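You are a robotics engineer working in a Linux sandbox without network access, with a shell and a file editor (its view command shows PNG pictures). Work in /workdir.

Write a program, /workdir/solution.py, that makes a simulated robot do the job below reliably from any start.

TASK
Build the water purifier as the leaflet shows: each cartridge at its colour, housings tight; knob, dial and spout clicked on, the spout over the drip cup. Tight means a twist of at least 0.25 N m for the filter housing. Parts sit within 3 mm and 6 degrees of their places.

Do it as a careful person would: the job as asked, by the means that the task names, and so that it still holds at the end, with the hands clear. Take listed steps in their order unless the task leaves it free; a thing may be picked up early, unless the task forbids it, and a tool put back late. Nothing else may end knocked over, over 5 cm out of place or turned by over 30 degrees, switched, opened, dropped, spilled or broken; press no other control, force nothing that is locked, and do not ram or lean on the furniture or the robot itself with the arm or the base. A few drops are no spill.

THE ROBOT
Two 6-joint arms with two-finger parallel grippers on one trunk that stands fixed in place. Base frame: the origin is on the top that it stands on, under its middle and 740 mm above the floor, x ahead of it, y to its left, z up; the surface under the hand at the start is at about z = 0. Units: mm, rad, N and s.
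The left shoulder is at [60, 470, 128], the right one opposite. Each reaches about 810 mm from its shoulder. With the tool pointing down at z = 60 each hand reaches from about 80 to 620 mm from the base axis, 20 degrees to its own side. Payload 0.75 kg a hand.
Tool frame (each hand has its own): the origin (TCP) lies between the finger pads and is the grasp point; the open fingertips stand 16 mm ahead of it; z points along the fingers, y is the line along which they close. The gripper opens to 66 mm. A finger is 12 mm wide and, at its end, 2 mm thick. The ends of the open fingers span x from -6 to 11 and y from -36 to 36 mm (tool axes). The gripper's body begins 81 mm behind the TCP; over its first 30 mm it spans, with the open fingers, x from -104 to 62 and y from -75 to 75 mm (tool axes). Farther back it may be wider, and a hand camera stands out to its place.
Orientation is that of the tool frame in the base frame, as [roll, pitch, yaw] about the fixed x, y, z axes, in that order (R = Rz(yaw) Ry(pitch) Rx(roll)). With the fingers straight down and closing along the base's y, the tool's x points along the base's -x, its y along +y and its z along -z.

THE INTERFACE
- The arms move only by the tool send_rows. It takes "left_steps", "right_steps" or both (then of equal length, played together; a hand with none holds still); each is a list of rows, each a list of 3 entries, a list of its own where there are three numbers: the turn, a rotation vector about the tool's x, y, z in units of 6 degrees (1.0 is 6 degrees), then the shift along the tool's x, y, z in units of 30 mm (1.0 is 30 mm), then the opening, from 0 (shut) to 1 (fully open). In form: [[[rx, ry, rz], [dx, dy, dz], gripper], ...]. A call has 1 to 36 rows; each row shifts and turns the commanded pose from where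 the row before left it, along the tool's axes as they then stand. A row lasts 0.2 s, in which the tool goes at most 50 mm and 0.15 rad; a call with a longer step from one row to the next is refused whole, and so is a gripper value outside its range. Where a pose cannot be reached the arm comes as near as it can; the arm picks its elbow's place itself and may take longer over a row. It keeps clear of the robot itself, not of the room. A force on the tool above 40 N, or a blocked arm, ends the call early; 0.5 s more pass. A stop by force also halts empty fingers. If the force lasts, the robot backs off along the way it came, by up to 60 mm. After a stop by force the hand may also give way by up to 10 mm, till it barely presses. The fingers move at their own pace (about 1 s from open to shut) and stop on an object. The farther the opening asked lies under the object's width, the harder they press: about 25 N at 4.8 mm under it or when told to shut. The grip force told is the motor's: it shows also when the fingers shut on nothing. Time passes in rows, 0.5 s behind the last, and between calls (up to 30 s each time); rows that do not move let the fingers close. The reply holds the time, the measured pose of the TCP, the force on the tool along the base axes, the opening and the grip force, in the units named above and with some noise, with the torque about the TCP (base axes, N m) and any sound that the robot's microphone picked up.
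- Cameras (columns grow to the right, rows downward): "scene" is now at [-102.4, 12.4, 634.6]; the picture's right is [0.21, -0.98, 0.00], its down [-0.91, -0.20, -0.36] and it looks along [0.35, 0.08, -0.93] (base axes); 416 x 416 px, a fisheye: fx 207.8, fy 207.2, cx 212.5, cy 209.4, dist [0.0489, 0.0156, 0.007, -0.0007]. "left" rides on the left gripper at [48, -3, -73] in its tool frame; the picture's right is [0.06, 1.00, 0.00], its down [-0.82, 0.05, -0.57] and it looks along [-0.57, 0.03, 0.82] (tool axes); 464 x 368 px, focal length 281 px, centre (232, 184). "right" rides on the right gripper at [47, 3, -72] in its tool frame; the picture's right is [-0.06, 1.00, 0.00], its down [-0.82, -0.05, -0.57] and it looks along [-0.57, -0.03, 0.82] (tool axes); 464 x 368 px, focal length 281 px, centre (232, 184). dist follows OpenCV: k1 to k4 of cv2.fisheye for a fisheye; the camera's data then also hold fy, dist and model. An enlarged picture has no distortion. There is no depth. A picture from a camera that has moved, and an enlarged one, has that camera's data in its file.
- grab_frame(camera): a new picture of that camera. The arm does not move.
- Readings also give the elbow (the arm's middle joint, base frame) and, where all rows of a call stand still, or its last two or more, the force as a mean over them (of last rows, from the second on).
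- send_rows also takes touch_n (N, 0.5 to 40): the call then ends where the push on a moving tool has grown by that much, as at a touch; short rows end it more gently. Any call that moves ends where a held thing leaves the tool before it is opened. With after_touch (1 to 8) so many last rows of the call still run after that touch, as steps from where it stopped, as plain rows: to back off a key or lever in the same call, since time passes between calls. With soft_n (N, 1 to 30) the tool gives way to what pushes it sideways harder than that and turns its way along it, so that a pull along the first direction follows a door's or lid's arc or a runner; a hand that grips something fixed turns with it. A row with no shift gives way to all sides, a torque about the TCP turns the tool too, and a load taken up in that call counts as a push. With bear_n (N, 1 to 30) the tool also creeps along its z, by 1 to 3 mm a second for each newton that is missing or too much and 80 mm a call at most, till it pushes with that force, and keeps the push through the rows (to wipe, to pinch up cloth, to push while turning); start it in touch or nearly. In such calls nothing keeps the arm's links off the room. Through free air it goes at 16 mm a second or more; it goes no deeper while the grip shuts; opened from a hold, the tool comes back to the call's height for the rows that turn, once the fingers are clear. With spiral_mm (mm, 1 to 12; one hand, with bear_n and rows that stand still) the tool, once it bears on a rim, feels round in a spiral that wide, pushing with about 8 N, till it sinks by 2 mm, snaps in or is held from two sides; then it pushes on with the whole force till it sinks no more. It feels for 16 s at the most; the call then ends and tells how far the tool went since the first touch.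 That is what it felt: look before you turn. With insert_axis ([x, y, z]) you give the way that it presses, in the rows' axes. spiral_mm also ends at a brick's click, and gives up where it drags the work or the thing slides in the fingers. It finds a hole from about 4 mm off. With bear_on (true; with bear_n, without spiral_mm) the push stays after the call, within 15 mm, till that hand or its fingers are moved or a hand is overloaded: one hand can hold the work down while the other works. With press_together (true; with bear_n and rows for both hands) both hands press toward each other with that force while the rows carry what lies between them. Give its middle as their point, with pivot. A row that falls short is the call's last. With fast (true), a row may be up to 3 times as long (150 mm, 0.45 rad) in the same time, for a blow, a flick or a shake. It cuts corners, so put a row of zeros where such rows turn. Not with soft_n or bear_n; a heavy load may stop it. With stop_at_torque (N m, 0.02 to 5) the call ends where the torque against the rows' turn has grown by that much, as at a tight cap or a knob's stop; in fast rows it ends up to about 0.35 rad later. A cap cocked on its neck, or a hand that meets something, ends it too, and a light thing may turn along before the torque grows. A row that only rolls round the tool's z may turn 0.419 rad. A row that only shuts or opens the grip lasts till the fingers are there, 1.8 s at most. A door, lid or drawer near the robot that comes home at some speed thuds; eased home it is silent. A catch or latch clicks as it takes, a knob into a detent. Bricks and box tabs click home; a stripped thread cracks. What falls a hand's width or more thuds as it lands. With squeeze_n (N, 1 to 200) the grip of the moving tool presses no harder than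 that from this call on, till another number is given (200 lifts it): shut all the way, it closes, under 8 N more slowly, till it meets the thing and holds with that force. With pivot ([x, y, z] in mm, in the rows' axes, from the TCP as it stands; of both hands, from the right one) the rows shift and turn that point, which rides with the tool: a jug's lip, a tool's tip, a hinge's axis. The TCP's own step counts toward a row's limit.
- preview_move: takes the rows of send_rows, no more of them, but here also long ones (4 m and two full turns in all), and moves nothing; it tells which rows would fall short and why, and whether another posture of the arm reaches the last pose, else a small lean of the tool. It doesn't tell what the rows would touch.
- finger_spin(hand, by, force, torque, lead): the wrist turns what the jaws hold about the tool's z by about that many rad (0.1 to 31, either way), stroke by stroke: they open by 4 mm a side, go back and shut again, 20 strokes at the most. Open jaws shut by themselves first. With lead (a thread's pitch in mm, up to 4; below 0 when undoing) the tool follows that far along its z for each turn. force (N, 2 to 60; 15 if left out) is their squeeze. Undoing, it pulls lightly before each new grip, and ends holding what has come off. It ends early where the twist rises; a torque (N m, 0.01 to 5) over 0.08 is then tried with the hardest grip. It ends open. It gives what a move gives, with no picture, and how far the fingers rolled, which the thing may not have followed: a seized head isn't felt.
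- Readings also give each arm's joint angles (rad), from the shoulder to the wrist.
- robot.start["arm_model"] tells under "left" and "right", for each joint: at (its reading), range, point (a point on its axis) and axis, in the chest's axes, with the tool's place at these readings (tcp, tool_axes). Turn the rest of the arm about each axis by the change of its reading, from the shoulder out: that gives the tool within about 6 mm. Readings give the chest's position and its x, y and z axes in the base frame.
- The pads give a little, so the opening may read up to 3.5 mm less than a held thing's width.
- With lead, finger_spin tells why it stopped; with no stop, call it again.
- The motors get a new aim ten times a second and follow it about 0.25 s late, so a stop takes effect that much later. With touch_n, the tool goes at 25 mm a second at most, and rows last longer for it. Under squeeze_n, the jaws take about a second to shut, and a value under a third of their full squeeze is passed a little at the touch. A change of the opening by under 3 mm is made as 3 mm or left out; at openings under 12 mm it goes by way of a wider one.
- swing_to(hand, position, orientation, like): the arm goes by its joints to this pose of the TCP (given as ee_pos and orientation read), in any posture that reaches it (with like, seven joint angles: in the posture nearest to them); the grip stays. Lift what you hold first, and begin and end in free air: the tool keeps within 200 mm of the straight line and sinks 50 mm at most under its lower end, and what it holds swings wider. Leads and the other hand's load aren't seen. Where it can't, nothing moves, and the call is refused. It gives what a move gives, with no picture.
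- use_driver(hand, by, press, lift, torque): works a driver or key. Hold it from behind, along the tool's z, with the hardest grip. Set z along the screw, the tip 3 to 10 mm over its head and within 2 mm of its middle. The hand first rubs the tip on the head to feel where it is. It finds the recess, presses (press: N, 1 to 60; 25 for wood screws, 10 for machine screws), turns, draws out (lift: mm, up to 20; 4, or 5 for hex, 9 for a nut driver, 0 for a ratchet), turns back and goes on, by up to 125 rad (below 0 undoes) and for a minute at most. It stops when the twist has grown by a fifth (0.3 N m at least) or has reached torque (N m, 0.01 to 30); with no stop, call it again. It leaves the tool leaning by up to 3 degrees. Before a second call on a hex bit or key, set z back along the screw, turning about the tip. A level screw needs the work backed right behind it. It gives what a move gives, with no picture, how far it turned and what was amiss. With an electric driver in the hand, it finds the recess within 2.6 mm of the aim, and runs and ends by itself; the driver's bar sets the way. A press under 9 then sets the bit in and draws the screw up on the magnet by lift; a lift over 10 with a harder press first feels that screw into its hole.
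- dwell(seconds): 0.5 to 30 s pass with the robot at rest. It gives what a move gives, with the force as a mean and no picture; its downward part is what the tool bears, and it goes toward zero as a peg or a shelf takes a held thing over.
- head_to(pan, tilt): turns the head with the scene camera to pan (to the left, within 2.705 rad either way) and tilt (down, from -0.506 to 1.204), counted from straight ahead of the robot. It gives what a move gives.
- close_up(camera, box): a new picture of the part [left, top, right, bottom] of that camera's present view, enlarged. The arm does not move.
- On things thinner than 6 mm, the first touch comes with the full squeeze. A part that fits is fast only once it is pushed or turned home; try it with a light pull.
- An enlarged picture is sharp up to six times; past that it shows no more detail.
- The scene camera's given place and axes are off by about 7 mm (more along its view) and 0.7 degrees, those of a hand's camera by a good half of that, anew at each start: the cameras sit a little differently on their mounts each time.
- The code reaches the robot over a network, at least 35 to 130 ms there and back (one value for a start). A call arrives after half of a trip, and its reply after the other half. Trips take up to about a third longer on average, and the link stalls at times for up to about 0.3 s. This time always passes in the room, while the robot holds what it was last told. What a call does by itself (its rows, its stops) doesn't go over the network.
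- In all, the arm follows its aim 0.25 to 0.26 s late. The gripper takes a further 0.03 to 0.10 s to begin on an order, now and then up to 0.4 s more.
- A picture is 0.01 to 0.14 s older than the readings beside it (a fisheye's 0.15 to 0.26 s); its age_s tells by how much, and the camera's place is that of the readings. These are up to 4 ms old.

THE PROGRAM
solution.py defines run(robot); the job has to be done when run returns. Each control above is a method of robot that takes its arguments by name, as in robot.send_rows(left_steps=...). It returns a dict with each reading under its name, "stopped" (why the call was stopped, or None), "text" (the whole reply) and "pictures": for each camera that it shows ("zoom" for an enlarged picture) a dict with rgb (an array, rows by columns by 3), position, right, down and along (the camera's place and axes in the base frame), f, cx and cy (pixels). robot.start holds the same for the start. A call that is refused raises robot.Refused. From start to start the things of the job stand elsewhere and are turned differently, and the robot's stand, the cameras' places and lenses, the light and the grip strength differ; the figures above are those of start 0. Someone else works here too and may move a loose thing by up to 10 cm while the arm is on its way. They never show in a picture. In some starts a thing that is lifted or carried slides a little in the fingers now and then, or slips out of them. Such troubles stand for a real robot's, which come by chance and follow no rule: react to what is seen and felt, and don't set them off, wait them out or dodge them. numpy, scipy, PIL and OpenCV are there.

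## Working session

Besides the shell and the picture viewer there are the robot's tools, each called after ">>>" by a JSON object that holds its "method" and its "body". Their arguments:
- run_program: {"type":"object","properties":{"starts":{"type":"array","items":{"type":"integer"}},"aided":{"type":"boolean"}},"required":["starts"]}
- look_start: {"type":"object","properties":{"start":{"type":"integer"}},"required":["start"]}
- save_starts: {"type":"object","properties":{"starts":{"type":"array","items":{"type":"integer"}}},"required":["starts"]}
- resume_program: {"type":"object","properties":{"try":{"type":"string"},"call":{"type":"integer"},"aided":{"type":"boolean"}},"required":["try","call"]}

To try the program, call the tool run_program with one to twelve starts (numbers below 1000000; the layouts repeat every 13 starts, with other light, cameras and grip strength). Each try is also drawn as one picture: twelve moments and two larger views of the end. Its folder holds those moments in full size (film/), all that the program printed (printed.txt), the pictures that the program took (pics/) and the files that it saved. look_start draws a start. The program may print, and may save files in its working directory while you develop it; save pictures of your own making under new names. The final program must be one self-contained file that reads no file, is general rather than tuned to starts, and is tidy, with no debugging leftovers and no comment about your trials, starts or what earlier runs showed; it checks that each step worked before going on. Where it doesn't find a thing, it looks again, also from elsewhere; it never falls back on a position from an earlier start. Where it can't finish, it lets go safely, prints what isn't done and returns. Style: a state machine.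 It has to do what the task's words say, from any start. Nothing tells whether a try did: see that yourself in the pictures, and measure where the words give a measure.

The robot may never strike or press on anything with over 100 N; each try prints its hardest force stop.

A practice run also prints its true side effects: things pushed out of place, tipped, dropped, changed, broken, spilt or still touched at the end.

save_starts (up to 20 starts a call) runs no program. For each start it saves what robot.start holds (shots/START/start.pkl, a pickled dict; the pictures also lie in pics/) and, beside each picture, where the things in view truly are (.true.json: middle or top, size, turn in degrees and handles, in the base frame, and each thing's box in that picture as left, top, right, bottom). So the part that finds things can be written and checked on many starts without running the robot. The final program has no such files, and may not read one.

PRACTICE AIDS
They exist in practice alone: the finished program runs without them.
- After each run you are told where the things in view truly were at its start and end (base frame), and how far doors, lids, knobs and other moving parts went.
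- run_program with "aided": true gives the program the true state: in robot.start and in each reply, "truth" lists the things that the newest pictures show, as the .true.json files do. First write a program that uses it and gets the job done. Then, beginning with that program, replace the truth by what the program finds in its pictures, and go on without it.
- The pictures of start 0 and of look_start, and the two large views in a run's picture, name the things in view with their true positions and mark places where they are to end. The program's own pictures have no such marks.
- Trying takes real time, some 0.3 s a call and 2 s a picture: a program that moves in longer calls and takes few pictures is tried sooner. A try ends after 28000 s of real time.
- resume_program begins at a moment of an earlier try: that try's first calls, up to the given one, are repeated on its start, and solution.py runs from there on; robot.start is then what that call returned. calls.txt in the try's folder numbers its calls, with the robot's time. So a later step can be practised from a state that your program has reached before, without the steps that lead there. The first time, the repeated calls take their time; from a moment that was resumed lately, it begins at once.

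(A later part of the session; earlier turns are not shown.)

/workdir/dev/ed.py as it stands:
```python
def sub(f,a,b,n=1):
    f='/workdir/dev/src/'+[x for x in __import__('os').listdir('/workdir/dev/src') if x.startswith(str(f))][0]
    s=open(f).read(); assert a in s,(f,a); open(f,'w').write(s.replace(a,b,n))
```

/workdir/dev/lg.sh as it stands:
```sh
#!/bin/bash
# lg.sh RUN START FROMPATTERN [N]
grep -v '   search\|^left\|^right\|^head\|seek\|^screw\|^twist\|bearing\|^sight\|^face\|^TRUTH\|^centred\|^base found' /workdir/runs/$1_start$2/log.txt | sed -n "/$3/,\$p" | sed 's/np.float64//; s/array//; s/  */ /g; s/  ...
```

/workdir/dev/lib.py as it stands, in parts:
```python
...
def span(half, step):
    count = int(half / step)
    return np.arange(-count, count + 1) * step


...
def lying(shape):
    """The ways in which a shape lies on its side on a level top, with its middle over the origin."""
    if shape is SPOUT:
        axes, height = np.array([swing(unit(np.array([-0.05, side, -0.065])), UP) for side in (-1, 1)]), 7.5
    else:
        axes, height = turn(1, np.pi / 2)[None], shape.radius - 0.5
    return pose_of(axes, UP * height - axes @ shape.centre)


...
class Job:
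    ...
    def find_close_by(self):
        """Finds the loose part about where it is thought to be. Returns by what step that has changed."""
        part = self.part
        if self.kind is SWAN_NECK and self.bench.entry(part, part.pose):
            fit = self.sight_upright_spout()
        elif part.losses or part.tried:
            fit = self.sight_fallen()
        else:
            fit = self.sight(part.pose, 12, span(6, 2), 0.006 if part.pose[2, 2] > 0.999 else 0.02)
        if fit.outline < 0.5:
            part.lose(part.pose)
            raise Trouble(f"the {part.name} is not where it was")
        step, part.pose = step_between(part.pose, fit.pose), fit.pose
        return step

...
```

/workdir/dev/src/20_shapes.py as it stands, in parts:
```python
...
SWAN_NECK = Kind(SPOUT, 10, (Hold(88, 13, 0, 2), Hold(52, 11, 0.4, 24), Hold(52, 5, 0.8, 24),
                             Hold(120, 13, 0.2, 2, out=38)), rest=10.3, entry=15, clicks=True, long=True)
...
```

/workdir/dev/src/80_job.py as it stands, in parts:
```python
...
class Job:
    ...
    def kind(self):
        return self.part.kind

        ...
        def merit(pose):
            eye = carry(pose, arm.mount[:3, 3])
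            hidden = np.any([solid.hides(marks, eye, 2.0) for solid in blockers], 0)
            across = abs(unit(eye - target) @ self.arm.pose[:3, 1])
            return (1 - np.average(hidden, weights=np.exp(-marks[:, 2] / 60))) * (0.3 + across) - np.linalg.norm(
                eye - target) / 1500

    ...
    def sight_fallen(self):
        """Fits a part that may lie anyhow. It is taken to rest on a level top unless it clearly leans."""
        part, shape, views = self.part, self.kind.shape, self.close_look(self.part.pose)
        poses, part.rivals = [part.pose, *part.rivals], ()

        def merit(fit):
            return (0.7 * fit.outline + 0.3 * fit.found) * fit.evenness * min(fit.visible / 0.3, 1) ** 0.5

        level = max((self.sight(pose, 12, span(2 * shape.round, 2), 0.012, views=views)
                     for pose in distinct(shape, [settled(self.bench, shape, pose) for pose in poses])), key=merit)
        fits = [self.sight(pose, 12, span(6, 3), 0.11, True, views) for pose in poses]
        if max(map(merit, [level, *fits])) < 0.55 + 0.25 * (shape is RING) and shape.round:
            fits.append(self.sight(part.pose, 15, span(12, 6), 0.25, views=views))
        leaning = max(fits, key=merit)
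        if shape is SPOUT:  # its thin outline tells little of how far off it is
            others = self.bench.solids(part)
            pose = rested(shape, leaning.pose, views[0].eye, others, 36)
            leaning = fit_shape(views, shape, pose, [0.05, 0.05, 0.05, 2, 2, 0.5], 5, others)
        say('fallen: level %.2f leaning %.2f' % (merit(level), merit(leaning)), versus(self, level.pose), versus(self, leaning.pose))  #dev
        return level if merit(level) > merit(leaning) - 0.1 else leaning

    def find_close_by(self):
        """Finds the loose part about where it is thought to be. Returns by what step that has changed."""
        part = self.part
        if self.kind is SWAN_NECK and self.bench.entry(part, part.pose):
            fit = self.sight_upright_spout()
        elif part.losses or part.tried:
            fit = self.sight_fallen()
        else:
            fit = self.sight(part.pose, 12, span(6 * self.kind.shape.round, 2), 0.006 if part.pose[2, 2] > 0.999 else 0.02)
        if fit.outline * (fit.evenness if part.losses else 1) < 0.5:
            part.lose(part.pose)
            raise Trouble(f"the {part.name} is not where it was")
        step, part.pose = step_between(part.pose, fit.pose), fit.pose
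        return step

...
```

```bash
cd /workdir/dev; cat > e.py <<'E'
from ed import sub
sub(80,'span(6 * self.kind.shape.round, 2)','span(6, 2)')
sub(80,'elif part.losses or part.tried:','elif part.losses or part.tried or self.kind is SWAN_NECK:')
sub(55,'for side in (-1, 1)]), 7.5','for side in (-1, 1)]), 8.5')
sub(80,'merit(leaning) - 0.1 else','merit(leaning) - (0.1 if shape.round else 0.15) else')
E
python3 e.py; cd ..; dev/lg.sh 052 6509 'PRETEND drip cup 1' 90 | cut -c1-175
```

```text
PRETEND drip cup 1
PLAN drip cup right merit -1.02 (([510., 109.]), (90.0)) leans 31 60 from [ 238.51 -283.61 21.98] truth [ -0.7 1.5 -0. 179.9 0. ]
63:approach 65:locate 67:grasp grasp err 0.5 opening 52.6 force 29.0 shift [ 0.78 -0.94 -0.2 ]
77:lift grip 0.77/0.77 vis 0.83 [ 0.2 7.7 0.08 -8.09 0.37 12.9 ] opening 52.0 truth [ -2. 2.3 -4. 171.4 2. ] before [ -2.1 2.8 11.6 179. 2. ]
80:bring 81:align grip 0.82/0.82 vis 1.00 [-0.13 -1.21 -0.1 -3.85 0.3 13.46] opening 52.0 truth [-14.6 13.1 -0.5 89.4 99. ] before [-4.9 3.3 1.1 90.5 99. ]
TROUBLE align the drip cup has slid in the fingers
83:withdraw grip 0.85/0.85 vis 1.00 [-0.05 1.11 -0.03 -0.34 0.12 -0.22] opening 52.0 truth [-14.8 12.7 -1.1 90.6 99. ] before [-14.8 12.8 -0.9 89.5 99. ]
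86:bring 87:align grip 0.84/0.84 vis 1.00 [ 0.14 0.9 0.08 -0.3 -0.25 -0.06] opening 52.0 truth [-15.2 13.3 -1.5 91.3 99. ] before [-15.3 13. -1.5 90.5 99. ]
89:set_down down to -2 [1.15 0.71 0.89] [7.9, 1.7, 3.4]
down to -2 [1.04 0.56 0.86] [3.3, 1.2, 2.1]
92:release 94:inspect TROUBLE inspect the drip cup has not stayed where it was put
96:retreat 99:choose 99:survey 108:visit 108:plan PLAN drip cup right merit 2.19 seat leans 8 8 from [ 458.33 -186.22 0.03] truth [0.5 0.2 0. 0.1 0. ]
108:approach 110:locate fallen: level 0.88 leaning 0.90 [-0.3 0.7 -1.1 0.5 0. ] [-0.4 0.6 -0.9 1.2 0. ]
112:grasp grasp err 0.9 opening 53.0 force 29.4 shift [-1.37 -0.06 0.4 ]
119:lift grip 0.74/0.81 vis 0.84 [ 0.18 -0.07 0.03 -0.61 0.1 0.51] opening 53.0 truth [-0.1 2. -1.2 0.6 0. ] before [-0.5 1.6 -0.6 0.5 0. ]
122:bring 123:align grip 0.74/0.81 vis 0.85 [ 0.07 0.06 0.03 -0.36 -0.06 -0.15] opening 53.0 truth [-0.4 1.6 -2. 0.1 1. ] before [-0.7 1.4 -2.1 0.2 1. ]
125:set_down down to -2 [ 0.54 1.14 -0.41] [-2.6, -1.1, -1.5]
127:release 129:inspect 131:survey 140:plan PRETEND drip cup 3
PLAN drip cup right merit 2.19 seat leans 8 8 from [ 469.97 -199.74 -1.35] truth [-0.8 0.8 -1.3 0.6 0. ]
140:approach 142:locate 144:grasp grasp err 0.9 opening 52.9 force 28.6 shift [-0.58 0.6 -0.04]
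147:lift grip 0.76/0.85 vis 0.84 [-0. 0.08 0.01 -0.6 0.13 -0.09] opening 52.9 truth [-1. 1.3 -1.7 0.9 1. ] before [-1.4 0.9 -1.7 0.9 1. ]
150:bring 151:align grip 0.72/0.72 vis 0.84 [-0.07 -0.9 -0.01 -0.52 -0.15 0.04] opening 52.9 truth [ 0.5 0.5 -1.3 1. 2. ] before [ 0.5 1. -1.2 1. 2. ]
154:insert down to -2 [-0.95 0.45 1.96] [-3.6, -5.3, -1.4]
down to -2 [-0.33 0.19 1.81] [-2.5, -1.8, -1.5]
162:release 164:inspect 166:choose 166:survey 175:plan PRETEND drip grille 1
PLAN drip grille left merit 1.10 (([310. , 424.5]), (-90.00000000000001)) leans 37 53 from [230.58 329.39 8.96] truth [ -0.3 -2.6 -0.5 180. 0. ]
175:approach 177:locate 179:grasp grasp err 0.8 opening 44.9 force 29.1 shift [-0.82 -0.13 0.68]
183:lift grip 0.95/0.95 vis 0.75 [-0.05 1.35 -0.06 -0.85 0.42 -2.48] opening 44.9 truth [ -1.3 2.4 -1.6 176.7 0. ] before [ -3.1 3.3 -3.2 175.4 0. ]
186:bring 187:align grip 0.79/0.79 vis 0.75 [ 0.01 -2.1 -0.08 -1.02 0.69 2.77] opening 44.9 truth [-1.7 -1.4 -1.6 88.1 87. ] before [-2.4 1.3 -1. 90.2 87. ]
189:set_down down to -2 [-0.02 -0.6 -1.63] [1.5, 1.5, -3.5]
191:release 193:inspect 195:survey BENCH off [('drip grille', None)]
204:search TROUBLE search the drip grille is not to be seen
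213:retreat 215:choose 215:survey 224:plan PLAN drip grille left merit 1.57 (([190., 140.]), (0.0)) leans 53 37 from [301.74 414.7 22.81] truth [-0.6 -3.3 -0.2 89.9 90. ]
224:approach 226:locate 228:grasp grasp err 1.0 opening 45.2 force 29.2 shift [ 0.33 -0.57 0.31]
233:lift grip 0.86/0.86 vis 0.73 [-0.04 10.45 -0.07 -0.93 0.88 0.05] opening 45.2 truth [-1.2 -3.4 -2.2 79.5 90. ] before [-2.1 -2.5 -2.4 89.9 90. ]
236:bring 237:align grip 0.94/0.94 vis 0.75 [ 0.27 -3.63 0.23 1.68 -0.91 -1.14] opening 45.2 truth [-1.1 2.4 -4.6 4. 11. ] before [-0.2 3.1 -6.5 0.3 11. ]
239:set_down down to -2 [-0.52 -0.83 -0.92] [-2.7, 0.9, -0.2]
241:release 243:inspect 245:survey 254:plan PRETEND drip grille 3
PLAN drip grille left merit 2.07 (([190., 140.]), (0.0)) leans 10 8 from [309.11 419.73 -2.85] truth [-1.1 2.2 -3.4 2. 0. ]
263:approach 265:locate 267:grasp grasp err 0.5 opening 45.0 force 28.4 shift [-0.31 0.57 -1.02]
271:lift grip 0.98/0.99 vis 0.78 [-0.22 -6.52 -0.04 -0.28 -0.16 -0.04] opening 45.0 truth [-0.7 1.1 -3.9 4.9 0. ] before [-0.9 1.3 -4.3 1.7 0. ]
274:bring 275:align grip 0.98/0.98 vis 0.77 [-0.03 -0.89 -0.03 -0.35 0.28 0.31] opening 45.0 truth [-0.6 2. -2.8 0.8 4. ] before [-0.8 1.7 -2.5 0.1 4. ]
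277:set_down down to -2 [-0.83 1.42 -0.67] [-0.8, 1.2, -0.2]
279:release 281:inspect 283:survey 292:plan PLAN drip grille right merit 1.35 seat leans 17 16 from [188.7 140.78 -2.6 ] truth [-1. 1.6 -3.1 0.8 0. ]
292:approach 294:locate 296:grasp grasp err 2.7 opening 44.9 force 28.7 shift [-1.14 -0.93 4.4 ]
307:lift grip 0.78/0.81 vis 0.73 [ 0.38 0.76 -0.07 -0.67 0.91 -0.93] opening 44.9 truth [-0.1 1.7 -1.3 0.4 0. ] before [ 0.9 2. -2.4 0.5 0. ]
310:bring 311:align grip 0.89/0.94 vis 0.73 [ 0.29 0.04 -0.13 0.1 -0.97 0.09] opening 44.9 truth [-0.2 2. -1.2 0.3 0. ] before [-1.2 2.3 -1.1 0.1 0. ]
314:insert down to 0 [1.14 1.59 3.75] [6.5, 5.4, 3.4]
down to 0 [0.47 1.73 3.48] [1.5, 0.4, 1.9]
318:release 320:inspect 322:tamp tamp [1.02 1.15 3. ] 35.9
340:inspect 342:tamp tamp [-0.26 -0.19 -1.17] 35.9
356:inspect 358:choose 358:survey 367:plan PRETEND spout collar 1
PLAN spout collar left merit 0.74 (([215., 220.]), (180.0)) leans 37 53 from [316.75 135.32 9.96] truth [ 0. -1.1 -0. 180. 0. ]
367:approach 369:locate 371:grasp grasp err 1.1 opening 33.9 force 29.2 shift [-0.27 0.75 -0.49]
382:lift grip 0.75/0.75 vis 0.78 [-0.04 1.62 0.01 -0.43 -0.21 -0.03] opening 33.9 truth [ -1.4 1.4 -3.4 177.2 0. ] before [ -1.7 1.7 -3.1 178.8 0. ]
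385:bring 386:align grip 0.81/0.81 vis 0.78 [-0.36 1.84 -0.38 -0.58 1.53 0.37] opening 33.9 truth [-3.8 0.3 -1.3 92.3 92. ] before [-3. 1.9 -1.6 90.5 92. ]
388:set_down down to -2 [ 1.38 -1. -0.65] [-0.2, -0.9, 1.6]
390:release 392:inspect 394:survey 403:plan PLAN spout collar left merit 1.32 (([270., 375.]), (90.0)) leans 2 5 from [214.58 220.84 16.5 ] truth [-4.6 0.8 -1.7 92.6 90. ]
403:approach 405:locate 407:plan PLAN spout collar left merit 1.13 (([290., 215.]), (90.0)) leans 3 5 from [223.07 225.2 2.84] truth [ 3.9 4.7 -15.4 92.3 90. ]
407:approach 409:locate 411:plan PLAN spout collar left merit -4.30 (([233.54, 296.46]), (135.0)) leans 1 5 from [223.86 224.17 -1.81] truth [ 4.7 4.1 -20.1 93.8 90. ]
411:approach 413:locate 415:grasp grasp err 4.1 opening 31.9 force 28.2 shift [ 0.07 -3.91 0.02]
TROUBLE grasp the spout collar is not in the fingers
421:retreat  ! 422 stopped in row 1 (left hand): the force on the tool passed its limit at 47 N (the readings are from after the stop); the commanded pose is now the measured 
424:review fallen: level 0.42 leaning 0.52 [-1.2 1.2 -4.3 92.4 90. ] [ 3. 2.8 -16.9 89.7 90. ]
TROUBLE review the spout collar is not where it was
426:retreat 429:choose 429:survey 438:visit 439:review fallen: level 0.70 leaning 0.69 [ 0.1 0.4 -0.8 90. 90. ] [ 0.4 0. -2. 90.1 90. ]
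441:plan PLAN spout collar left merit 1.33 seat leans 53 37 from [209.34 220.39 16.16] truth [ 0.1 0.4 -0.8 90. 90. ]
441:approach 443:locate fallen: level 0.79 leaning 0.79 [-1.4 0.3 -0.5 89.8 90. ] [-1.5 0.3 -0.5 89.7 90. ]
445:grasp grasp err 0.7 opening 33.9 force 29.1 shift [-1.31 -0.06 0.02]
449:lift grip 0.84/0.87 vis 0.81 [-0.04 0.78 -0.1 0.46 1.15 -0.82] opening 33.9 truth [-1.3 0.3 -0.7 88.9 90. ] before [-2.3 1.5 -0.8 89.7 90. ]
452:bring 453:align grip 0.81/0.81 vis 0.82 [-0.16 0. -0.09 0.19 -0.52 -0.34] opening 33.9 truth [-0.1 1.8 -1. 0.5 1. ] before [ 0.3 2.1 -1.4 0.5 1. ]
455:set_down down to -2 [ 0.58 -0.93 -0.99] [-1.7, 1.0, 0.5]
457:release 459:inspect 461:survey 470:plan PRETEND spout collar 3
PLAN spout collar left merit 1.39 seat leans 31 31 from [210.82 219.02 -1.08] truth [-0.3 2. -1.1 0.3 0. ]
476:approach 478:locate 480:grasp grasp err 0.7 opening 34.1 force 29.1 shift [ 0.06 -0.15 0.68]
484:lift grip 0.75/0.75 vis 0.82 [ 0.15 -0.24 0.05 0.33 0.45 0.04] opening 34.1 truth [-0.3 1.6 -0.7 0.8 0. ] before [-0.5 1.1 -0.9 0.5 0. ]
487:bring 488:align grip 0.76/0.74 vis 0.83 [-0.34 0.51 -0.16 -0.44 -0.68 0.74] opening 34.1 truth [-0.6 1. -0.9 1.1 1. ] before [-1.3 1.3 -0. 1.2 1. ]
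491:insert down to 18 [-0.31 -0.94 21.53] [-1.0, 1.3, -0.1]
down to 18 [-0.48 -0.37 21.48] [-6.2, 6.0, 0.3]
down to -2 [ 0.37 -2.02 6.65] [-1.2, 2.0, 4.7]
down to -2 [ 0.06 -0.67 5.65] [2.0, -1.2, 4.0]
down to -2 [-0.75 -1.91 6.63] [-1.9, 2.5, 4.2]
down to -2 [-0.93 -1.76 6.41] [-1.9, 2.5, 4.2]
 ! 504 stopped in row 2 (left hand): the force on the tool changed by as much as was asked; the commanded pose now lies on the row's line, as far along as the tool got []
TROUBLE insert the left arm was stopped: stopped in row 2 (left hand): the force on the tool changed by as much as was asked; the commanded pose now lies on the row's line, as
505:withdraw grip 0.84/0.84 vis 0.81 [-0.05 -6.78 -0.06 0.96 0.44 0.09] opening 34.1 truth [-0.6 1.2 -1.8 7.5 10. ] before [ 0.1 1.8 -2.5 0.7 10. ]
509:bring 510:align grip 0.91/0.92 vis 0.82 [-0.17 -0.84 -0.1 -0.19 -0.57 -0.9 ] opening 34.1 truth [-1.3 1.9 -1.3 1.1 2. ] before [-2.2 2.1 -1.9 0.3 2. ]
512:set_down down to -2 [1.39 0.39 0.57] [-2.0, 0.7, 0.0]
down to -2 [0.24 0.86 0.58] [-1.2, 0.6, -1.0]
515:release 517:inspect 519:survey 528:plan PLAN spout collar left merit 1.36 seat leans 32 31 from [370.33 100.98 -1.3 ] truth [-1.1 1.9 -1.3 0.6 0. ]
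```

```bash
cd /workdir/dev; cp -r src src_v10; wc -l src/*; grep -n "def " src/65_scan.py src/60_survey.py src/80_job.py src/55_bench.py
```

```text
   153 src/10_geometry.py
   381 src/20_shapes.py
   255 src/30_vision.py
   339 src/40_arm.py
   178 src/50_planning.py
   263 src/55_bench.py
   173 src/60_survey.py
   253 src/65_scan.py
   816 src/80_job.py
  2811 total
src/65_scan.py:7:def tones(view):
src/65_scan.py:21:def changes(view, before):
src/65_scan.py:28:def postures(shape):
src/65_scan.py:37:def tumbles(shape):
src/65_scan.py:49:def settled(bench, shape, pose):
src/65_scan.py:58:def rested(shape, pose, eye, solids, reach=75):
src/65_scan.py:65:def distinct(shape, poses):
src/65_scan.py:80:    def __init__(self, view, bench, before=None):
src/65_scan.py:91:    def coloured(self, colour, known=()):
src/65_scan.py:102:    def seen(self, points, solids):
src/65_scan.py:109:    def judge(self, shape, mask, pose, others, tilt=0.004):
src/65_scan.py:119:    def search(self, shape, mask, ways, others, places, free=False):
src/65_scan.py:141:    def find_leaflet(self):
src/65_scan.py:158:    def find_base(self):
src/65_scan.py:175:    def find_stand(self, shape):
src/65_scan.py:190:    def still_there(self, part):
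src/65_scan.py:197:    def chances(self, part):
src/65_scan.py:216:    def find_part(self, part):
src/65_scan.py:240:    def find_loose_things(self):
src/60_survey.py:3:def fisheye_pixels(picture, points):
src/60_survey.py:15:    def __init__(self, rig):
src/60_survey.py:20:    def turn_to(self, pan, tilt):
src/60_survey.py:26:    def look(self):
src/60_survey.py:64:def find_base(view):
src/60_survey.py:90:def level(pose, height=0.0):
src/60_survey.py:103:    def __init__(self, arms, head, view, fit):
src/60_survey.py:111:    def add(self, arm, joints, camera, fit):
src/60_survey.py:121:    def apply(self, state):
src/60_survey.py:128:    def misses(self, state):
src/60_survey.py:142:    def solve(self):
src/60_survey.py:146:    def see_fingers(self, arm):
src/60_survey.py:158:    def see_base(self, arm, doubt):
src/80_job.py:20:    def __init__(self, robot):
src/80_job.py:31:    def arm(self):
src/80_job.py:35:    def kind(self):
src/80_job.py:39:    def goal(self):
src/80_job.py:43:    def entry(self):
src/80_job.py:48:    def other(self, arm):
src/80_job.py:51:    def obstacles(self, arm):
src/80_job.py:59:    def go(self, arm, pose):
src/80_job.py:68:    def park(self, but=None):
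src/80_job.py:75:    def viewpoints(self, arm, target, axes, distances):
src/80_job.py:82:    def aim_camera(self, arm, target, lean, roll, distance):
src/80_job.py:92:    def tool_for(self, goal):
src/80_job.py:100:    def over_goal(self, height):
src/80_job.py:103:    def centre(self, height):
src/80_job.py:109:    def descend(self, height):
src/80_job.py:119:    def feel_down(self, height, pitch):
src/80_job.py:130:    def push_to_click(self):
src/80_job.py:136:    def swivel_path(self):
src/80_job.py:148:    def along_stroke(self, angles, turned):
src/80_job.py:158:    def holds(self):
src/80_job.py:161:    def holds_by_edges(self):
src/80_job.py:165:    def check_hold(self):
src/80_job.py:169:    def clicked(self):
src/80_job.py:172:    def is_on_stub(self, pose):
src/80_job.py:175:    def held_miss(self):
src/80_job.py:179:    def lay_out(self, view):
src/80_job.py:187:    def close_look(self, pose):
src/80_job.py:190:    def side_look(self):
src/80_job.py:200:        def merit(pose):
src/80_job.py:219:    def fit_base(self, view, base, spread):
src/80_job.py:228:    def sight(self, pose, doubt, heights, tilt, expected=False, views=None):
src/80_job.py:244:    def sight_upright_spout(self):
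src/80_job.py:265:    def sight_fallen(self):
src/80_job.py:270:        def merit(fit):
src/80_job.py:286:    def find_close_by(self):
src/80_job.py:301:    def measure_grip(self):
src/80_job.py:318:    def measure_goal(self):
src/80_job.py:332:    def orient(self):
src/80_job.py:345:    def calibrate(self):
src/80_job.py:367:    def choose(self):
src/80_job.py:374:    def survey(self):
src/80_job.py:387:    def search(self):
src/80_job.py:402:    def visit(self):
src/80_job.py:413:    def review(self):
src/80_job.py:426:    def plan(self):
src/80_job.py:440:    def approach(self):
src/80_job.py:450:    def locate(self):
src/80_job.py:461:    def grasp(self):
src/80_job.py:477:    def lift(self):
src/80_job.py:492:    def bring(self):
src/80_job.py:504:    def align(self):
src/80_job.py:514:    def swivel(self):
src/80_job.py:529:    def set_down(self):
src/80_job.py:534:    def hook_ring(self):
src/80_job.py:539:        def at(height, beyond, tilt=HOOK_TILTS[0]):
src/80_job.py:556:    def insert(self):
src/80_job.py:576:    def click(self):
src/80_job.py:585:    def release(self):
src/80_job.py:591:    def inspect(self):
src/80_job.py:622:    def tamp(self):
src/80_job.py:654:    def seize(self):
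src/80_job.py:671:    def swing(self, start, end):
src/80_job.py:677:    def back_out(self):
src/80_job.py:685:    def screw(self):
src/80_job.py:713:    def twist(self):
src/80_job.py:724:    def leave_housing(self):
src/80_job.py:734:    def recover(self, trouble):
src/80_job.py:745:    def rise_clear(self):
src/80_job.py:752:    def withdraw(self):
src/80_job.py:764:    def retreat(self):
src/80_job.py:787:    def give_up(self):
src/80_job.py:801:    def finish(self):
src/80_job.py:809:def run(robot):
src/55_bench.py:9:def alike(shape, pose):
src/55_bench.py:16:def turned(poses, step):
src/55_bench.py:21:def lying(shape):
src/55_bench.py:30:def straightened(pose):
src/55_bench.py:58:    def __init__(self, arms, base):
src/55_bench.py:66:    def solids(self, *without):
src/55_bench.py:72:    def floor(self, spots, margin=0.0):
src/55_bench.py:80:    def move_base(self, base):
src/55_bench.py:86:    def entry(self, part, pose):
src/55_bench.py:95:    def supply(self, part):
src/55_bench.py:100:    def twins(self, part):
src/55_bench.py:104:    def quality(self, arm, part, pose, tools, letting_go=False):
src/55_bench.py:115:    def stances(self, arm, part, pose, grasps, letting_go):
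src/55_bench.py:129:    def options(self, part, pose, grasps, letting_go=False):
src/55_bench.py:132:    def best_move(self, takes, puts, costs):
src/55_bench.py:140:    def free_spots(self, part, radius, count):
src/55_bench.py:150:    def stops(self, part, awkward):
src/55_bench.py:163:    def best_way(self, part, awkward):
src/55_bench.py:188:    def plan(self, part):
src/55_bench.py:200:    def adapt(self, move, part, grip):
src/55_bench.py:208:    def plan_rest(self, part, arm, grip):
src/55_bench.py:217:    def plan_stroke(self, part):
src/55_bench.py:247:def plan_door(arm, tools, top, solids):
```

```bash
cd /workdir/dev; cat src/80_job.py | sed -n 1,430p
```

```text
# ----------------------------------------------------------------- the job

MOST_STARTS, MOST_TRIES = 10, 30  # a try is a plan or a setback with one part
THREAD = 2 * np.pi * BOWL.drop / PITCH  # how far a housing turns till it meets its ring
TWIST = 0.55  # N m at the wrist, which leaves the housing's share well over what is asked
# The pushes for a click: downward, and away from the shoulder to free what friction holds.
CLICK_PUSHES = (8, 0), (16, 0), (22, 0), (26, 0), (29, 0), (31, 4), (31, -4), (34, 3), (34, -3), (35, 0)
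PROBES = [far * turn(2, angle * DEG)[:, 0] for far, first in ((1, 0), (1.8, 30))
          for angle in first + np.array([0, 120, 240, 300, 60, 180])] + [np.zeros(3)]
SEARCH_SPOTS = ((280, 80), (480, 100), (450, 340), (260, 300), (330, 520), (120, 220))
HEAD_POSES = ((0.0, 1.0), (0.35, 0.85), (-0.35, 1.15))
# The hands' views of the base for the calibration: lean, roll, distance and place along the base.
CALIBRATION_VIEWS = ((0.2, 0, 260, 0), (0.1, 1.3, 210, -50), (0.1, -1.3, 210, 50), (-0.55, 2.6, 220, 0),
                     (-0.55, -2.6, 220, 0), (0.45, 0, 240, 0), (-0.2, 0, 260, 0))


class Job:
    """The state machine. Each state is a method that returns the next state."""

    def __init__(self, robot):
        self.rig = Rig(robot)
        self.head = HeadCamera(self.rig)
        self.calibration = self.bench = None
        self.last_survey = None  # the head's picture from before a part went missing
        self.part = self.move = self.stroke = None
        self.grip = None  # the held part's pose in the tool's frame
        self.bias = np.eye(4)  # from where the base is to where the working hand finds it
        self.false_starts = 0

    @property
    def arm(self):
        return self.move.arm

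    @property
    def kind(self):
        return self.part.kind

    @property
    def goal(self):
        return self.bias @ self.move.goal

    @property
    def entry(self):
        return self.bench.entry(self.part, self.move.goal)

    # moving about

    def other(self, arm):
        return self.rig.arms[arm is self.rig.arms[0]]

    def obstacles(self, arm):
        solids = self.other(arm).solids()
        if self.grip is None:
            return solids + (self.bench.solids() if self.bench else [])
        if arm is not self.arm:
            solids += [solid.placed(self.arm.pose @ self.grip) for solid in self.kind.shape.solids]
        return solids + self.bench.solids(self.part)

    def go(self, arm, pose):
        """Takes a hand, with what it holds, to a pose through free air."""
        if not arm.aim_known:
            arm.rest()
        points = hand_points(arm.opening)
        if self.grip is not None and arm is self.arm:
            points = np.vstack([points, carry(self.grip, surface_points(self.kind.shape))])
        arm.travel(plan_path(arm, arm.solve(pose)[0], points, self.obstacles(arm)))

    def park(self, but=None):
        """Takes the hands out of each other's way and out of the head camera's view."""
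        for arm in self.rig.arms:
            rest = pose_of(tool_axes(0, 0), arm.told_shoulder + (230, -30 * arm.sign, 170))
            if arm is not but and np.linalg.norm(step_between(arm.pose, rest)[3:]) > 40:
                self.go(arm, rest)

    def viewpoints(self, arm, target, axes, distances):
        """Of the tool poses that point the camera at a target, those that the arm can take with room to spare."""
        ahead = carry(arm.mount, unit(np.array([0, -0.2, 1])) * distances[:, None])
        poses = pose_of(axes, target - (axes @ ahead[..., None])[..., 0])
        poses = poses[arm.solve(poses)[1] > 0.05]
        return poses[arm_clearance(arm, arm.solve(poses)[0], hand_points(FULL_OPENING), self.obstacles(arm), 60) > 55]

    def aim_camera(self, arm, target, lean, roll, distance):
        """Points a hand's camera at a target, about as asked. Returns whether the arm can do that."""
        bearing = np.arctan2(*(target - arm.shoulder)[1::-1])
        rolled, farther, pitch = grid((1, 0.8), (0, 50, -30), 0.15 * np.arange(5)).T
        axes = turn(2, bearing) @ turn(1, -pitch) @ tool_axes(roll * rolled, lean)
        poses = self.viewpoints(arm, target, axes, distance + farther)
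        if len(poses):
            self.go(arm, poses[0])
        return len(poses) > 0

    def tool_for(self, goal):
        """The tool's pose that has the held part at a goal."""
        if not self.kind.shape.round:
            return goal @ inverse(self.grip)
        axes = self.move.put[:3, :3]
        axes = swing(axes @ self.grip[:3, 2], goal[:3, 2]) @ axes
        return pose_of(axes, goal[:3, 3] - axes @ self.grip[:3, 3])

    def over_goal(self, height):
        return shifted(self.tool_for(self.goal), UP * height)

    def centre(self, height):
        """Brings the held part's foot to so far over its goal, and well onto the goal's axis."""
        self.arm.glide(self.over_goal(height), 30, touch_n=20)
        error = self.arm.settle(self.over_goal(height), 0.6, self.grip[:3, 3], upright=0.25)
        say('centred %.1f' % error, self.held_miss())  #dev

    def descend(self, height):
        """Lowers the held part till its foot is so far over its goal. Returns how much is left of the way."""
        for _ in range(2):
            self.arm.follow(self.arm.line(self.over_goal(height), 22), free=False, touch_n=20)
            self.check_hold()
            say('down to %.0f' % height, self.held_miss(), self.arm.reads('contact_force'))  #dev
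            if self.held_miss()[2] - height < 1.5 or self.arm.reads("contact_force")[2] > 8:
                break
        return self.held_miss()[2] - height

    def feel_down(self, height, pitch):
        """Lowers the held part; where it stands on something, lifts it and tries a pitch or two to the sides."""
        bias = self.bias
        for probe in PROBES:
            left = self.descend(height)
            if left < 3.5:
                return
            self.bias = shifted(bias, pitch * probe)
            self.centre(height + left + 4)
        raise Trouble(f"the {self.part.name} does not go on")

    def push_to_click(self):
        arm, start = self.arm, self.arm.pose[2, 3]
        if not self.clicked():
            arm.press([out * arm.outward - down * UP for down, out in CLICK_PUSHES],
                      lambda: self.clicked() or arm.pose[2, 3] < start - 28)

    def swivel_path(self):
        """Joints that turn the held spout about its foot to its goal, the way round that is clear of the housings;
        None if the arm cannot go that way."""
        arm, held = self.arm, self.arm.pose @ self.grip
        angle = (heading(inverse(self.move.goal) @ held) + np.pi / 2) % (2 * np.pi) - np.pi / 2
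        axes = self.move.goal[:3, :3] @ turn(2, np.linspace(angle, 0, int(abs(angle) / 0.06) + 3))
        path, room = arm.solve(pose_of(axes, held[:3, 3]) @ inverse(self.grip))
        gap = arm_clearance(arm, path, hand_points(arm.opening), self.obstacles(arm))
        say('swivel', round(angle / DEG), 'room %.2f gap %.1f step %.2f' % (room.min(), gap.min(), np.abs(np.diff(path, axis=0)).max()))  #dev
        able = room.min() > -0.1 and gap.min() > 4 and np.abs(np.diff([arm.joints, *path], axis=0)).max() < 0.3
        return path if able else None

    def along_stroke(self, angles, turned):
        """Joints at angles of the screwing stroke, for a housing that has been turned on so far."""
        steps = np.asarray(angles) / SPIN_STEP
        before = np.clip(steps.astype(int), 0, len(self.stroke.tools) - 2)
        sunk = -UP * np.minimum(np.broadcast_to(turned, steps.shape), THREAD)[:, None] * PITCH / (2 * np.pi)
        a, b = (self.arm.solve(shifted(self.stroke.tools[before + i], sunk))[0] for i in (0, 1))
        return a + (b - a) * (steps - before)[:, None]

    # looking and feeling

    def holds(self):
        return -4 < self.arm.opening - self.kind.width < 2.5

    def holds_by_edges(self):
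        """Whether only the fingers' edges have the spout's tube. After some tries, less will do."""
        return self.kind is SWAN_NECK and self.arm.opening < (8.8 if len(self.part.tried) < 4 else 7.5)

    def check_hold(self):
        if not self.holds():
            raise Trouble(f"the {self.part.name} is not in the fingers")

    def clicked(self):
        return [sound for sound in self.rig.sounds if sound in ("snap", "pop")][-1:] == ["snap"]

    def is_on_stub(self, pose):
        return np.linalg.norm((self.bench.base @ self.part.seat - pose)[:3, 3]) < 12

    def held_miss(self):
        """How far the held part's foot is from its goal."""
        return (self.arm.pose @ self.grip)[:3, 3] - self.goal[:3, 3]

    def lay_out(self, view):
        """Starts the picture of the table afresh."""
        self.bench = Bench(self.rig.arms, self.calibration.base)
        scan = Scan(view, self.bench)
        scan.find_base()
        self.bench.fixtures += scan.find_leaflet()
        scan.find_loose_things()

    def close_look(self, pose):
        return self.arm.close_look(carry(pose, self.kind.shape.centre), self.kind.shape.size)

    def side_look(self):
        """The free hand's picture of the held part, as nearly along the fingers' line as it can be had."""
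        arm, shape, held = self.other(self.arm), self.kind.shape, self.arm.pose @ self.grip
        target, marks = carry(held, shape.centre * 0.8), carry(held, surface_points(shape)[::3])
        bearings, leans, distances = grid(np.arange(0, 360, 12) * DEG, (0.2, 0.45, 0.7, 0.95), (240, 310, 400, 520)).T
        poses = self.viewpoints(arm, target, tool_axes(bearings, leans), distances)
        if not len(poses):
            return []
        blockers = self.bench.solids(self.part) + self.arm.solids()

        def merit(pose):
            eye = carry(pose, arm.mount[:3, 3])
            hidden = np.any([solid.hides(marks, eye, 2.0) for solid in blockers], 0)
            across = abs(unit(eye - target) @ self.arm.pose[:3, 1])
            return (1 - np.average(hidden, weights=np.exp(-marks[:, 2] / 60))) * (0.3 + across) - np.linalg.norm(
                eye - target) / 1500

        self.go(arm, max(poses, key=merit))
        views = arm.close_look(target, 1.2 * shape.size)
        self.park(but=self.arm)
        for view in views:
            for points in self.arm.outline():
                view.cover(points, view.f / 70)
        base = self.bias @ self.bench.base
        seen = self.fit_base(views[0], base, [0.003, 0.003, 0.005, 2, 2, 1])
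        if seen is not None:
            views[-1].pose = base @ inverse(seen) @ views[-1].pose
        return views[-1:]

    def fit_base(self, view, base, spread):
        """The pose of the base in a picture of the part's seat, or None."""
        seat = pose_of(place=self.part.seat[:3, 3])
        blockers = [solid for part in self.bench.parts if part.home for solid in part.solids]
        blockers += [solid.placed(self.arm.pose @ self.grip) for solid in self.kind.shape.blinds]
        fit = fit_shape([view], About(BASE, seat[:3, 3]), base @ seat, spread, 3.5, blockers)
        say('base found %.2f vis %.2f' % (fit.found, fit.visible), step_between(base @ seat, fit.pose) / [DEG, DEG, DEG, 1, 1, 1], 'sd', np.sqrt(np.diag(np.linalg.inv(fit.information + np.diag([1e5, 1e5, 4e4, .7, .7, 2]))))[3:]); show('base', view, [(About(BASE, seat[:3, 3]), fit.pose)])  #dev
        return fit.pose @ inverse(seat) if fit.found > 0.4 and fit.visible > 0.02 else None

    def sight(self, pose, doubt, heights, tilt, expected=False, views=None):
        """Fits the part within so many mm of a pose, near one of the heights over it, and tilted by about so much."""
        shape, views = self.kind.shape, views or self.close_look(pose)
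        spun = shape.round and (abs(pose[2, 2]) > 0.9 or tilt > 0.1)
        turns, axes = ([0.0], pose[:3, :3]) if spun else (span(0.15, 0.03 + tilt / 3), np.eye(3))
        tilts, shifts = span(2 * tilt, 0.07), span(doubt, 1.5 + 5 * tilt)
        about = pose_of(place=carry(pose, shape.centre))
        leans = nudged(about, np.pad(grid(tilts, tilts, turns) @ axes.T, ((0, 0), (0, 3)))) @ inverse(about) @ pose
        guesses = shifted(leans[:, None], grid(shifts, shifts, heights)).astype(np.float32).reshape(-1, 4, 4)
        spread = [tilt, tilt, max(tilt, 0.03), min(doubt / 2, 4), min(doubt / 2, 4), 2 if len(heights) > 1 else 0.5]
        fit = seek_shape(views, shape, guesses, spread, self.bench.solids(self.part), likely=[pose] * expected)
        if self.part.fallen and shape.mark and fit.outline > 0.45 and shows_other_end(views[-1], shape, fit.pose):
            fit = fit_shape(views, shape, fit.pose @ flipped(shape), spread, 2.5, self.bench.solids(self.part))
        say('sight', self.part.name, 'found %.2f/%.2f w%.2f vis %.2f' % (fit.found, fit.outline, fit.worst, fit.visible), step_between(pose, fit.pose) / [DEG, DEG, DEG, 1, 1, 1], 'truth', versus(self, fit.pose)); show('sight', views[-1], [(shape, fit.pose)])  #dev
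        return fit

    def sight_upright_spout(self):
        """Seen edge-on, the spout tells little of how far off it is; the base or the block under it tells more."""
        pose, seat, on_stub = self.part.pose, self.part.seat, self.is_on_stub(self.part.pose)
        shape, support = (BASE, self.bench.base) if on_stub else (PEG_BLOCK, self.bench.stands.get(PEG_BLOCK))
        if support is None:
            return self.sight(pose, 9, [0], 0.006)
        guesses = nudged(support, grid([0], [0], span(0.04, 0.02), span(8, 1.5), span(8, 1.5), [0]))
        blockers = [solid for part in self.bench.parts if part.pose is not None for solid in part.solids]
        fit = seek_shape([self.arm.look()], shape, guesses, [0.003, 0.003, 0.02, 3, 3, 0.7], blockers)
        sure = fit.found > 0.75 and fit.visible > 0.04 if on_stub else fit.found > 0.9 and fit.visible > 0.2
        upon = inverse(support) @ pose
        say('support', on_stub, '%.2f %.2f' % (fit.found, fit.visible), step_between(support, fit.pose)[3:])  #dev
        if on_stub:
            upon = pose_of(turn(2, heading(upon)), seat[:3, 3] + 3 * UP) @ SPOUT_LOOSE
            return self.sight((fit.pose if sure else support) @ upon, 2 if sure else 3, [0], 0.006, expected=True)
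        if not sure:
            return self.sight(pose, 9, [0], 0.006)
        peg = SPOUT_ON_PEG[:3, 3] * (-np.sign(upon[0, 3]), 1, 1)
        upon = pose_of(turn(2, heading(upon)) @ SPOUT_ON_PEG[:3, :3], peg)
        return self.sight(fit.pose @ upon, 2.5, [0], 0.006, expected=True)

    def sight_fallen(self):
        """Fits a part that may lie anyhow. It is taken to rest on a level top unless it clearly leans."""
        part, shape, views = self.part, self.kind.shape, self.close_look(self.part.pose)
        poses, part.rivals = [part.pose, *part.rivals], ()

        def merit(fit):
            return (0.7 * fit.outline + 0.3 * fit.found) * fit.evenness * min(fit.visible / 0.3, 1) ** 0.5

        level = max((self.sight(pose, 12, span(2 * shape.round, 2), 0.012, views=views)
                     for pose in distinct(shape, [settled(self.bench, shape, pose) for pose in poses])), key=merit)
        fits = [self.sight(pose, 12, span(6, 3), 0.11, True, views) for pose in poses]
        if max(map(merit, [level, *fits])) < 0.55 + 0.25 * (shape is RING) and shape.round:
            fits.append(self.sight(part.pose, 15, span(12, 6), 0.25, views=views))
        leaning = max(fits, key=merit)
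        if shape is SPOUT:  # its thin outline tells little of how far off it is
            others = self.bench.solids(part)
            pose = rested(shape, leaning.pose, views[0].eye, others, 36)
            leaning = fit_shape(views, shape, pose, [0.05, 0.05, 0.05, 2, 2, 0.5], 5, others)
        say('fallen: level %.2f leaning %.2f' % (merit(level), merit(leaning)), versus(self, level.pose), versus(self, leaning.pose))  #dev
        return level if merit(level) > merit(leaning) - (0.1 if shape.round else 0.15) else leaning

    def find_close_by(self):
        """Finds the loose part about where it is thought to be. Returns by what step that has changed."""
        part = self.part
        if self.kind is SWAN_NECK and self.bench.entry(part, part.pose):
            fit = self.sight_upright_spout()
        elif part.losses or part.tried or self.kind is SWAN_NECK:
            fit = self.sight_fallen()
        else:
            fit = self.sight(part.pose, 12, span(6, 2), 0.006 if part.pose[2, 2] > 0.999 else 0.02)
        if fit.outline * (fit.evenness if part.losses else 1) < 0.5:
            part.lose(part.pose)
            raise Trouble(f"the {part.name} is not where it was")
        step, part.pose = step_between(part.pose, fit.pose), fit.pose
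        return step

    def measure_grip(self):
        """Finds how the part sits in the fingers. Returns whether it has slid far."""
        tool, pinch = self.arm.pose, pose_of(place=carry(inverse(self.grip), PINCH))
        views = (self.side_look() if self.kind.long else []) + self.close_look(tool @ self.grip)
        shape = About(self.kind.shape, pinch[:3, 3])
        slides = span(min(self.kind.shape.height / 2 + 4, 24), 1.5)
        guesses = tool @ nudged(self.grip @ pinch, grid([0], span(0.4, 0.04), [0], slides, [0], slides))
        sway = 0.05 if self.kind.wall else 0.015
        fit = seek_shape(views, shape, guesses, [sway, 0.04, sway, 2, 0.7, 2], self.bench.solids(self.part),
                         tool[:3, :3], [tool @ self.grip @ pinch])
        slide = step_between(self.grip @ pinch, inverse(tool) @ fit.pose)
        say('grip %.2f/%.2f vis %.2f' % (fit.found, fit.outline, fit.visible), slide / [DEG, DEG, DEG, 1, 1, 1], 'opening', self.arm.opening, 'truth', versus(self, fit.pose @ inverse(pinch)), 'before', versus(self, tool @ self.grip)); show('grip', views[-1], [(shape, fit.pose)]); self.kind.long and show('side', views[0], [(shape, fit.pose)])  #dev
        if fit.outline < 0.45:
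            return False
        self.grip = inverse(tool) @ fit.pose @ inverse(pinch)
        return np.linalg.norm(slide[:3]) > 0.15 or np.linalg.norm(slide[3:]) > 7

    def measure_goal(self):
        """Finds the base by the hand that holds the part over it, or else checks it by the head."""
        base = self.bench.base
        seen = self.fit_base(self.arm.look(), base, [0.003, 0.003, 0.005, 1.2, 1.2, 0.7])
        if seen is not None:
            self.bias = seen @ inverse(base)
            return
        Scan(self.head.look(), self.bench).find_base()
        if self.bench.base is not base:
            self.move.goal = self.bench.base @ inverse(base) @ self.move.goal
            raise Trouble("the base has been shifted")

    # states: getting ready

    def orient(self):
        """Finds the base and what stands around it."""
        self.park()
        self.head.turn_to(*HEAD_POSES[self.false_starts % len(HEAD_POSES)])
        view = self.head.look()
        fit = find_base(view)
        say('base', fit.pose[:3, 3], heading(fit.pose) / DEG, fit.found, fit.visible)  #dev
        if fit.found < 0.5:
            raise Trouble("the base is not to be seen")
        self.calibration = Calibration(self.rig.arms, self.head, view, fit)
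        self.lay_out(view)
        return self.calibrate

    def calibrate(self):
        """Lets each hand look at its fingers, and at the base from several sides."""
        calibration = self.calibration
        for arm in self.rig.arms:
            fingers_seen, seen = calibration.see_fingers(arm), 0
            calibration.solve()
            for lean, roll, distance, along in CALIBRATION_VIEWS:
                if self.aim_camera(arm, carry(calibration.base, (along, 0, DECK)), lean, roll, distance):
                    fingers_seen = fingers_seen or calibration.see_fingers(arm)
                    seen += calibration.see_base(arm, (0.16, 0.08, 0.05)[min(seen, 2)])
                    say(arm.side, fingers_seen, seen, arm.offsets * 100, step_between(arm.told_mount, arm.mount) * [100, 100, 100, 1, 1, 1], calibration.base[:2, 3], heading(calibration.base) / DEG)  #dev
            self.park()
            if seen < 4 - bool(self.false_starts) or not fingers_seen:
                raise Trouble(f"the {arm.side} hand has not seen enough to be calibrated")
        say('misses', np.linalg.norm(calibration.misses(calibration.state)[39:].reshape(-1, 6), axis=1))  #dev
        self.lay_out(self.head.look())
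        if self.bench.base is not calibration.base:
            raise Trouble("the base has been shifted during the calibration")
        return self.choose

    # states: fetching a part

    def choose(self):
        """Goes on to the leaflet's next step."""
        self.part = next((part for part in self.bench.parts if not part.done), None)
        if self.part is None:
            return self.finish
        return self.seize if self.part.home else self.survey

    def survey(self):
        """Looks over the table, where things may have been moved."""
        self.park()
        view = self.head.look()
        scan = Scan(view, self.bench, self.last_survey if self.part.losses and self.part.tries % 5 else None)
        scan.find_base()
        scan.find_loose_things()
        show_bench(scan)  #dev
        if self.part.losses:
            return self.search if self.part.pose is None else self.visit
        self.last_survey = view
        return self.plan if self.bench.supply(self.part) else self.search

    def search(self):
        """Looks for a missing part with the hands' cameras, first where it was lost."""
        part = self.part
        looks = [(arm, pose[:2, 3], roll, 240) for pose in part.losses[-1:] for arm in self.rig.arms for roll in (1, -1)]
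        looks += [(arm, (x, y * arm.sign), 0, 340) for arm in self.rig.arms for x, y in SEARCH_SPOTS]
        for arm, spot, roll, distance in looks:
            self.park(but=arm)
            if self.aim_camera(arm, np.r_[spot, 0], -0.35, roll, distance):
                Scan(arm.look(), self.bench).find_part(part)
                if part.pose is not None:
                    return self.visit
        if not self.bench.supply(part):
            raise Trouble(f"the {part.name} is not to be seen")
        return self.plan

    def visit(self):
        """Brings a hand's camera to a part that has fallen."""
        middle = carry(self.part.pose, self.kind.shape.centre)
        arms = sorted(self.rig.arms, key=lambda arm: np.linalg.norm(arm.shoulder - middle))
        for arm in arms[::-1] if len(self.part.losses) % 4 == 3 else arms:
            self.park(but=arm)
            if self.aim_camera(arm, middle, 0.0, 0.0, 130 + self.kind.shape.size):
                self.move = Move(arm, arm.pose, arm.pose, 0.0)
                return self.review
        return self.plan

    def review(self):
        """Looks how a part lies after a fall or a failed grasp; on a seat it may be where it belongs."""
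        self.find_close_by()
        part = self.part
        for twin in self.bench.twins(part) * (not self.kind.clicks):
            seat = self.bench.base @ twin.seat
            if part.pose[2, 2] > 0.95 and np.linalg.norm((part.pose - seat)[:3, 3] * (1, 1, 0.4)) < 7:
                twin.swap(part)
                self.part, self.bias, twin.losses = twin, np.eye(4), ()
                self.move = Move(self.arm, self.arm.pose, self.arm.pose, 0.0, seat, True)
                return self.inspect
        return self.plan

    def plan(self):
        self.part.tries += 1
        if self.part.tries > MOST_TRIES:
            return self.give_up
        self.move = self.bench.plan(self.part)
```

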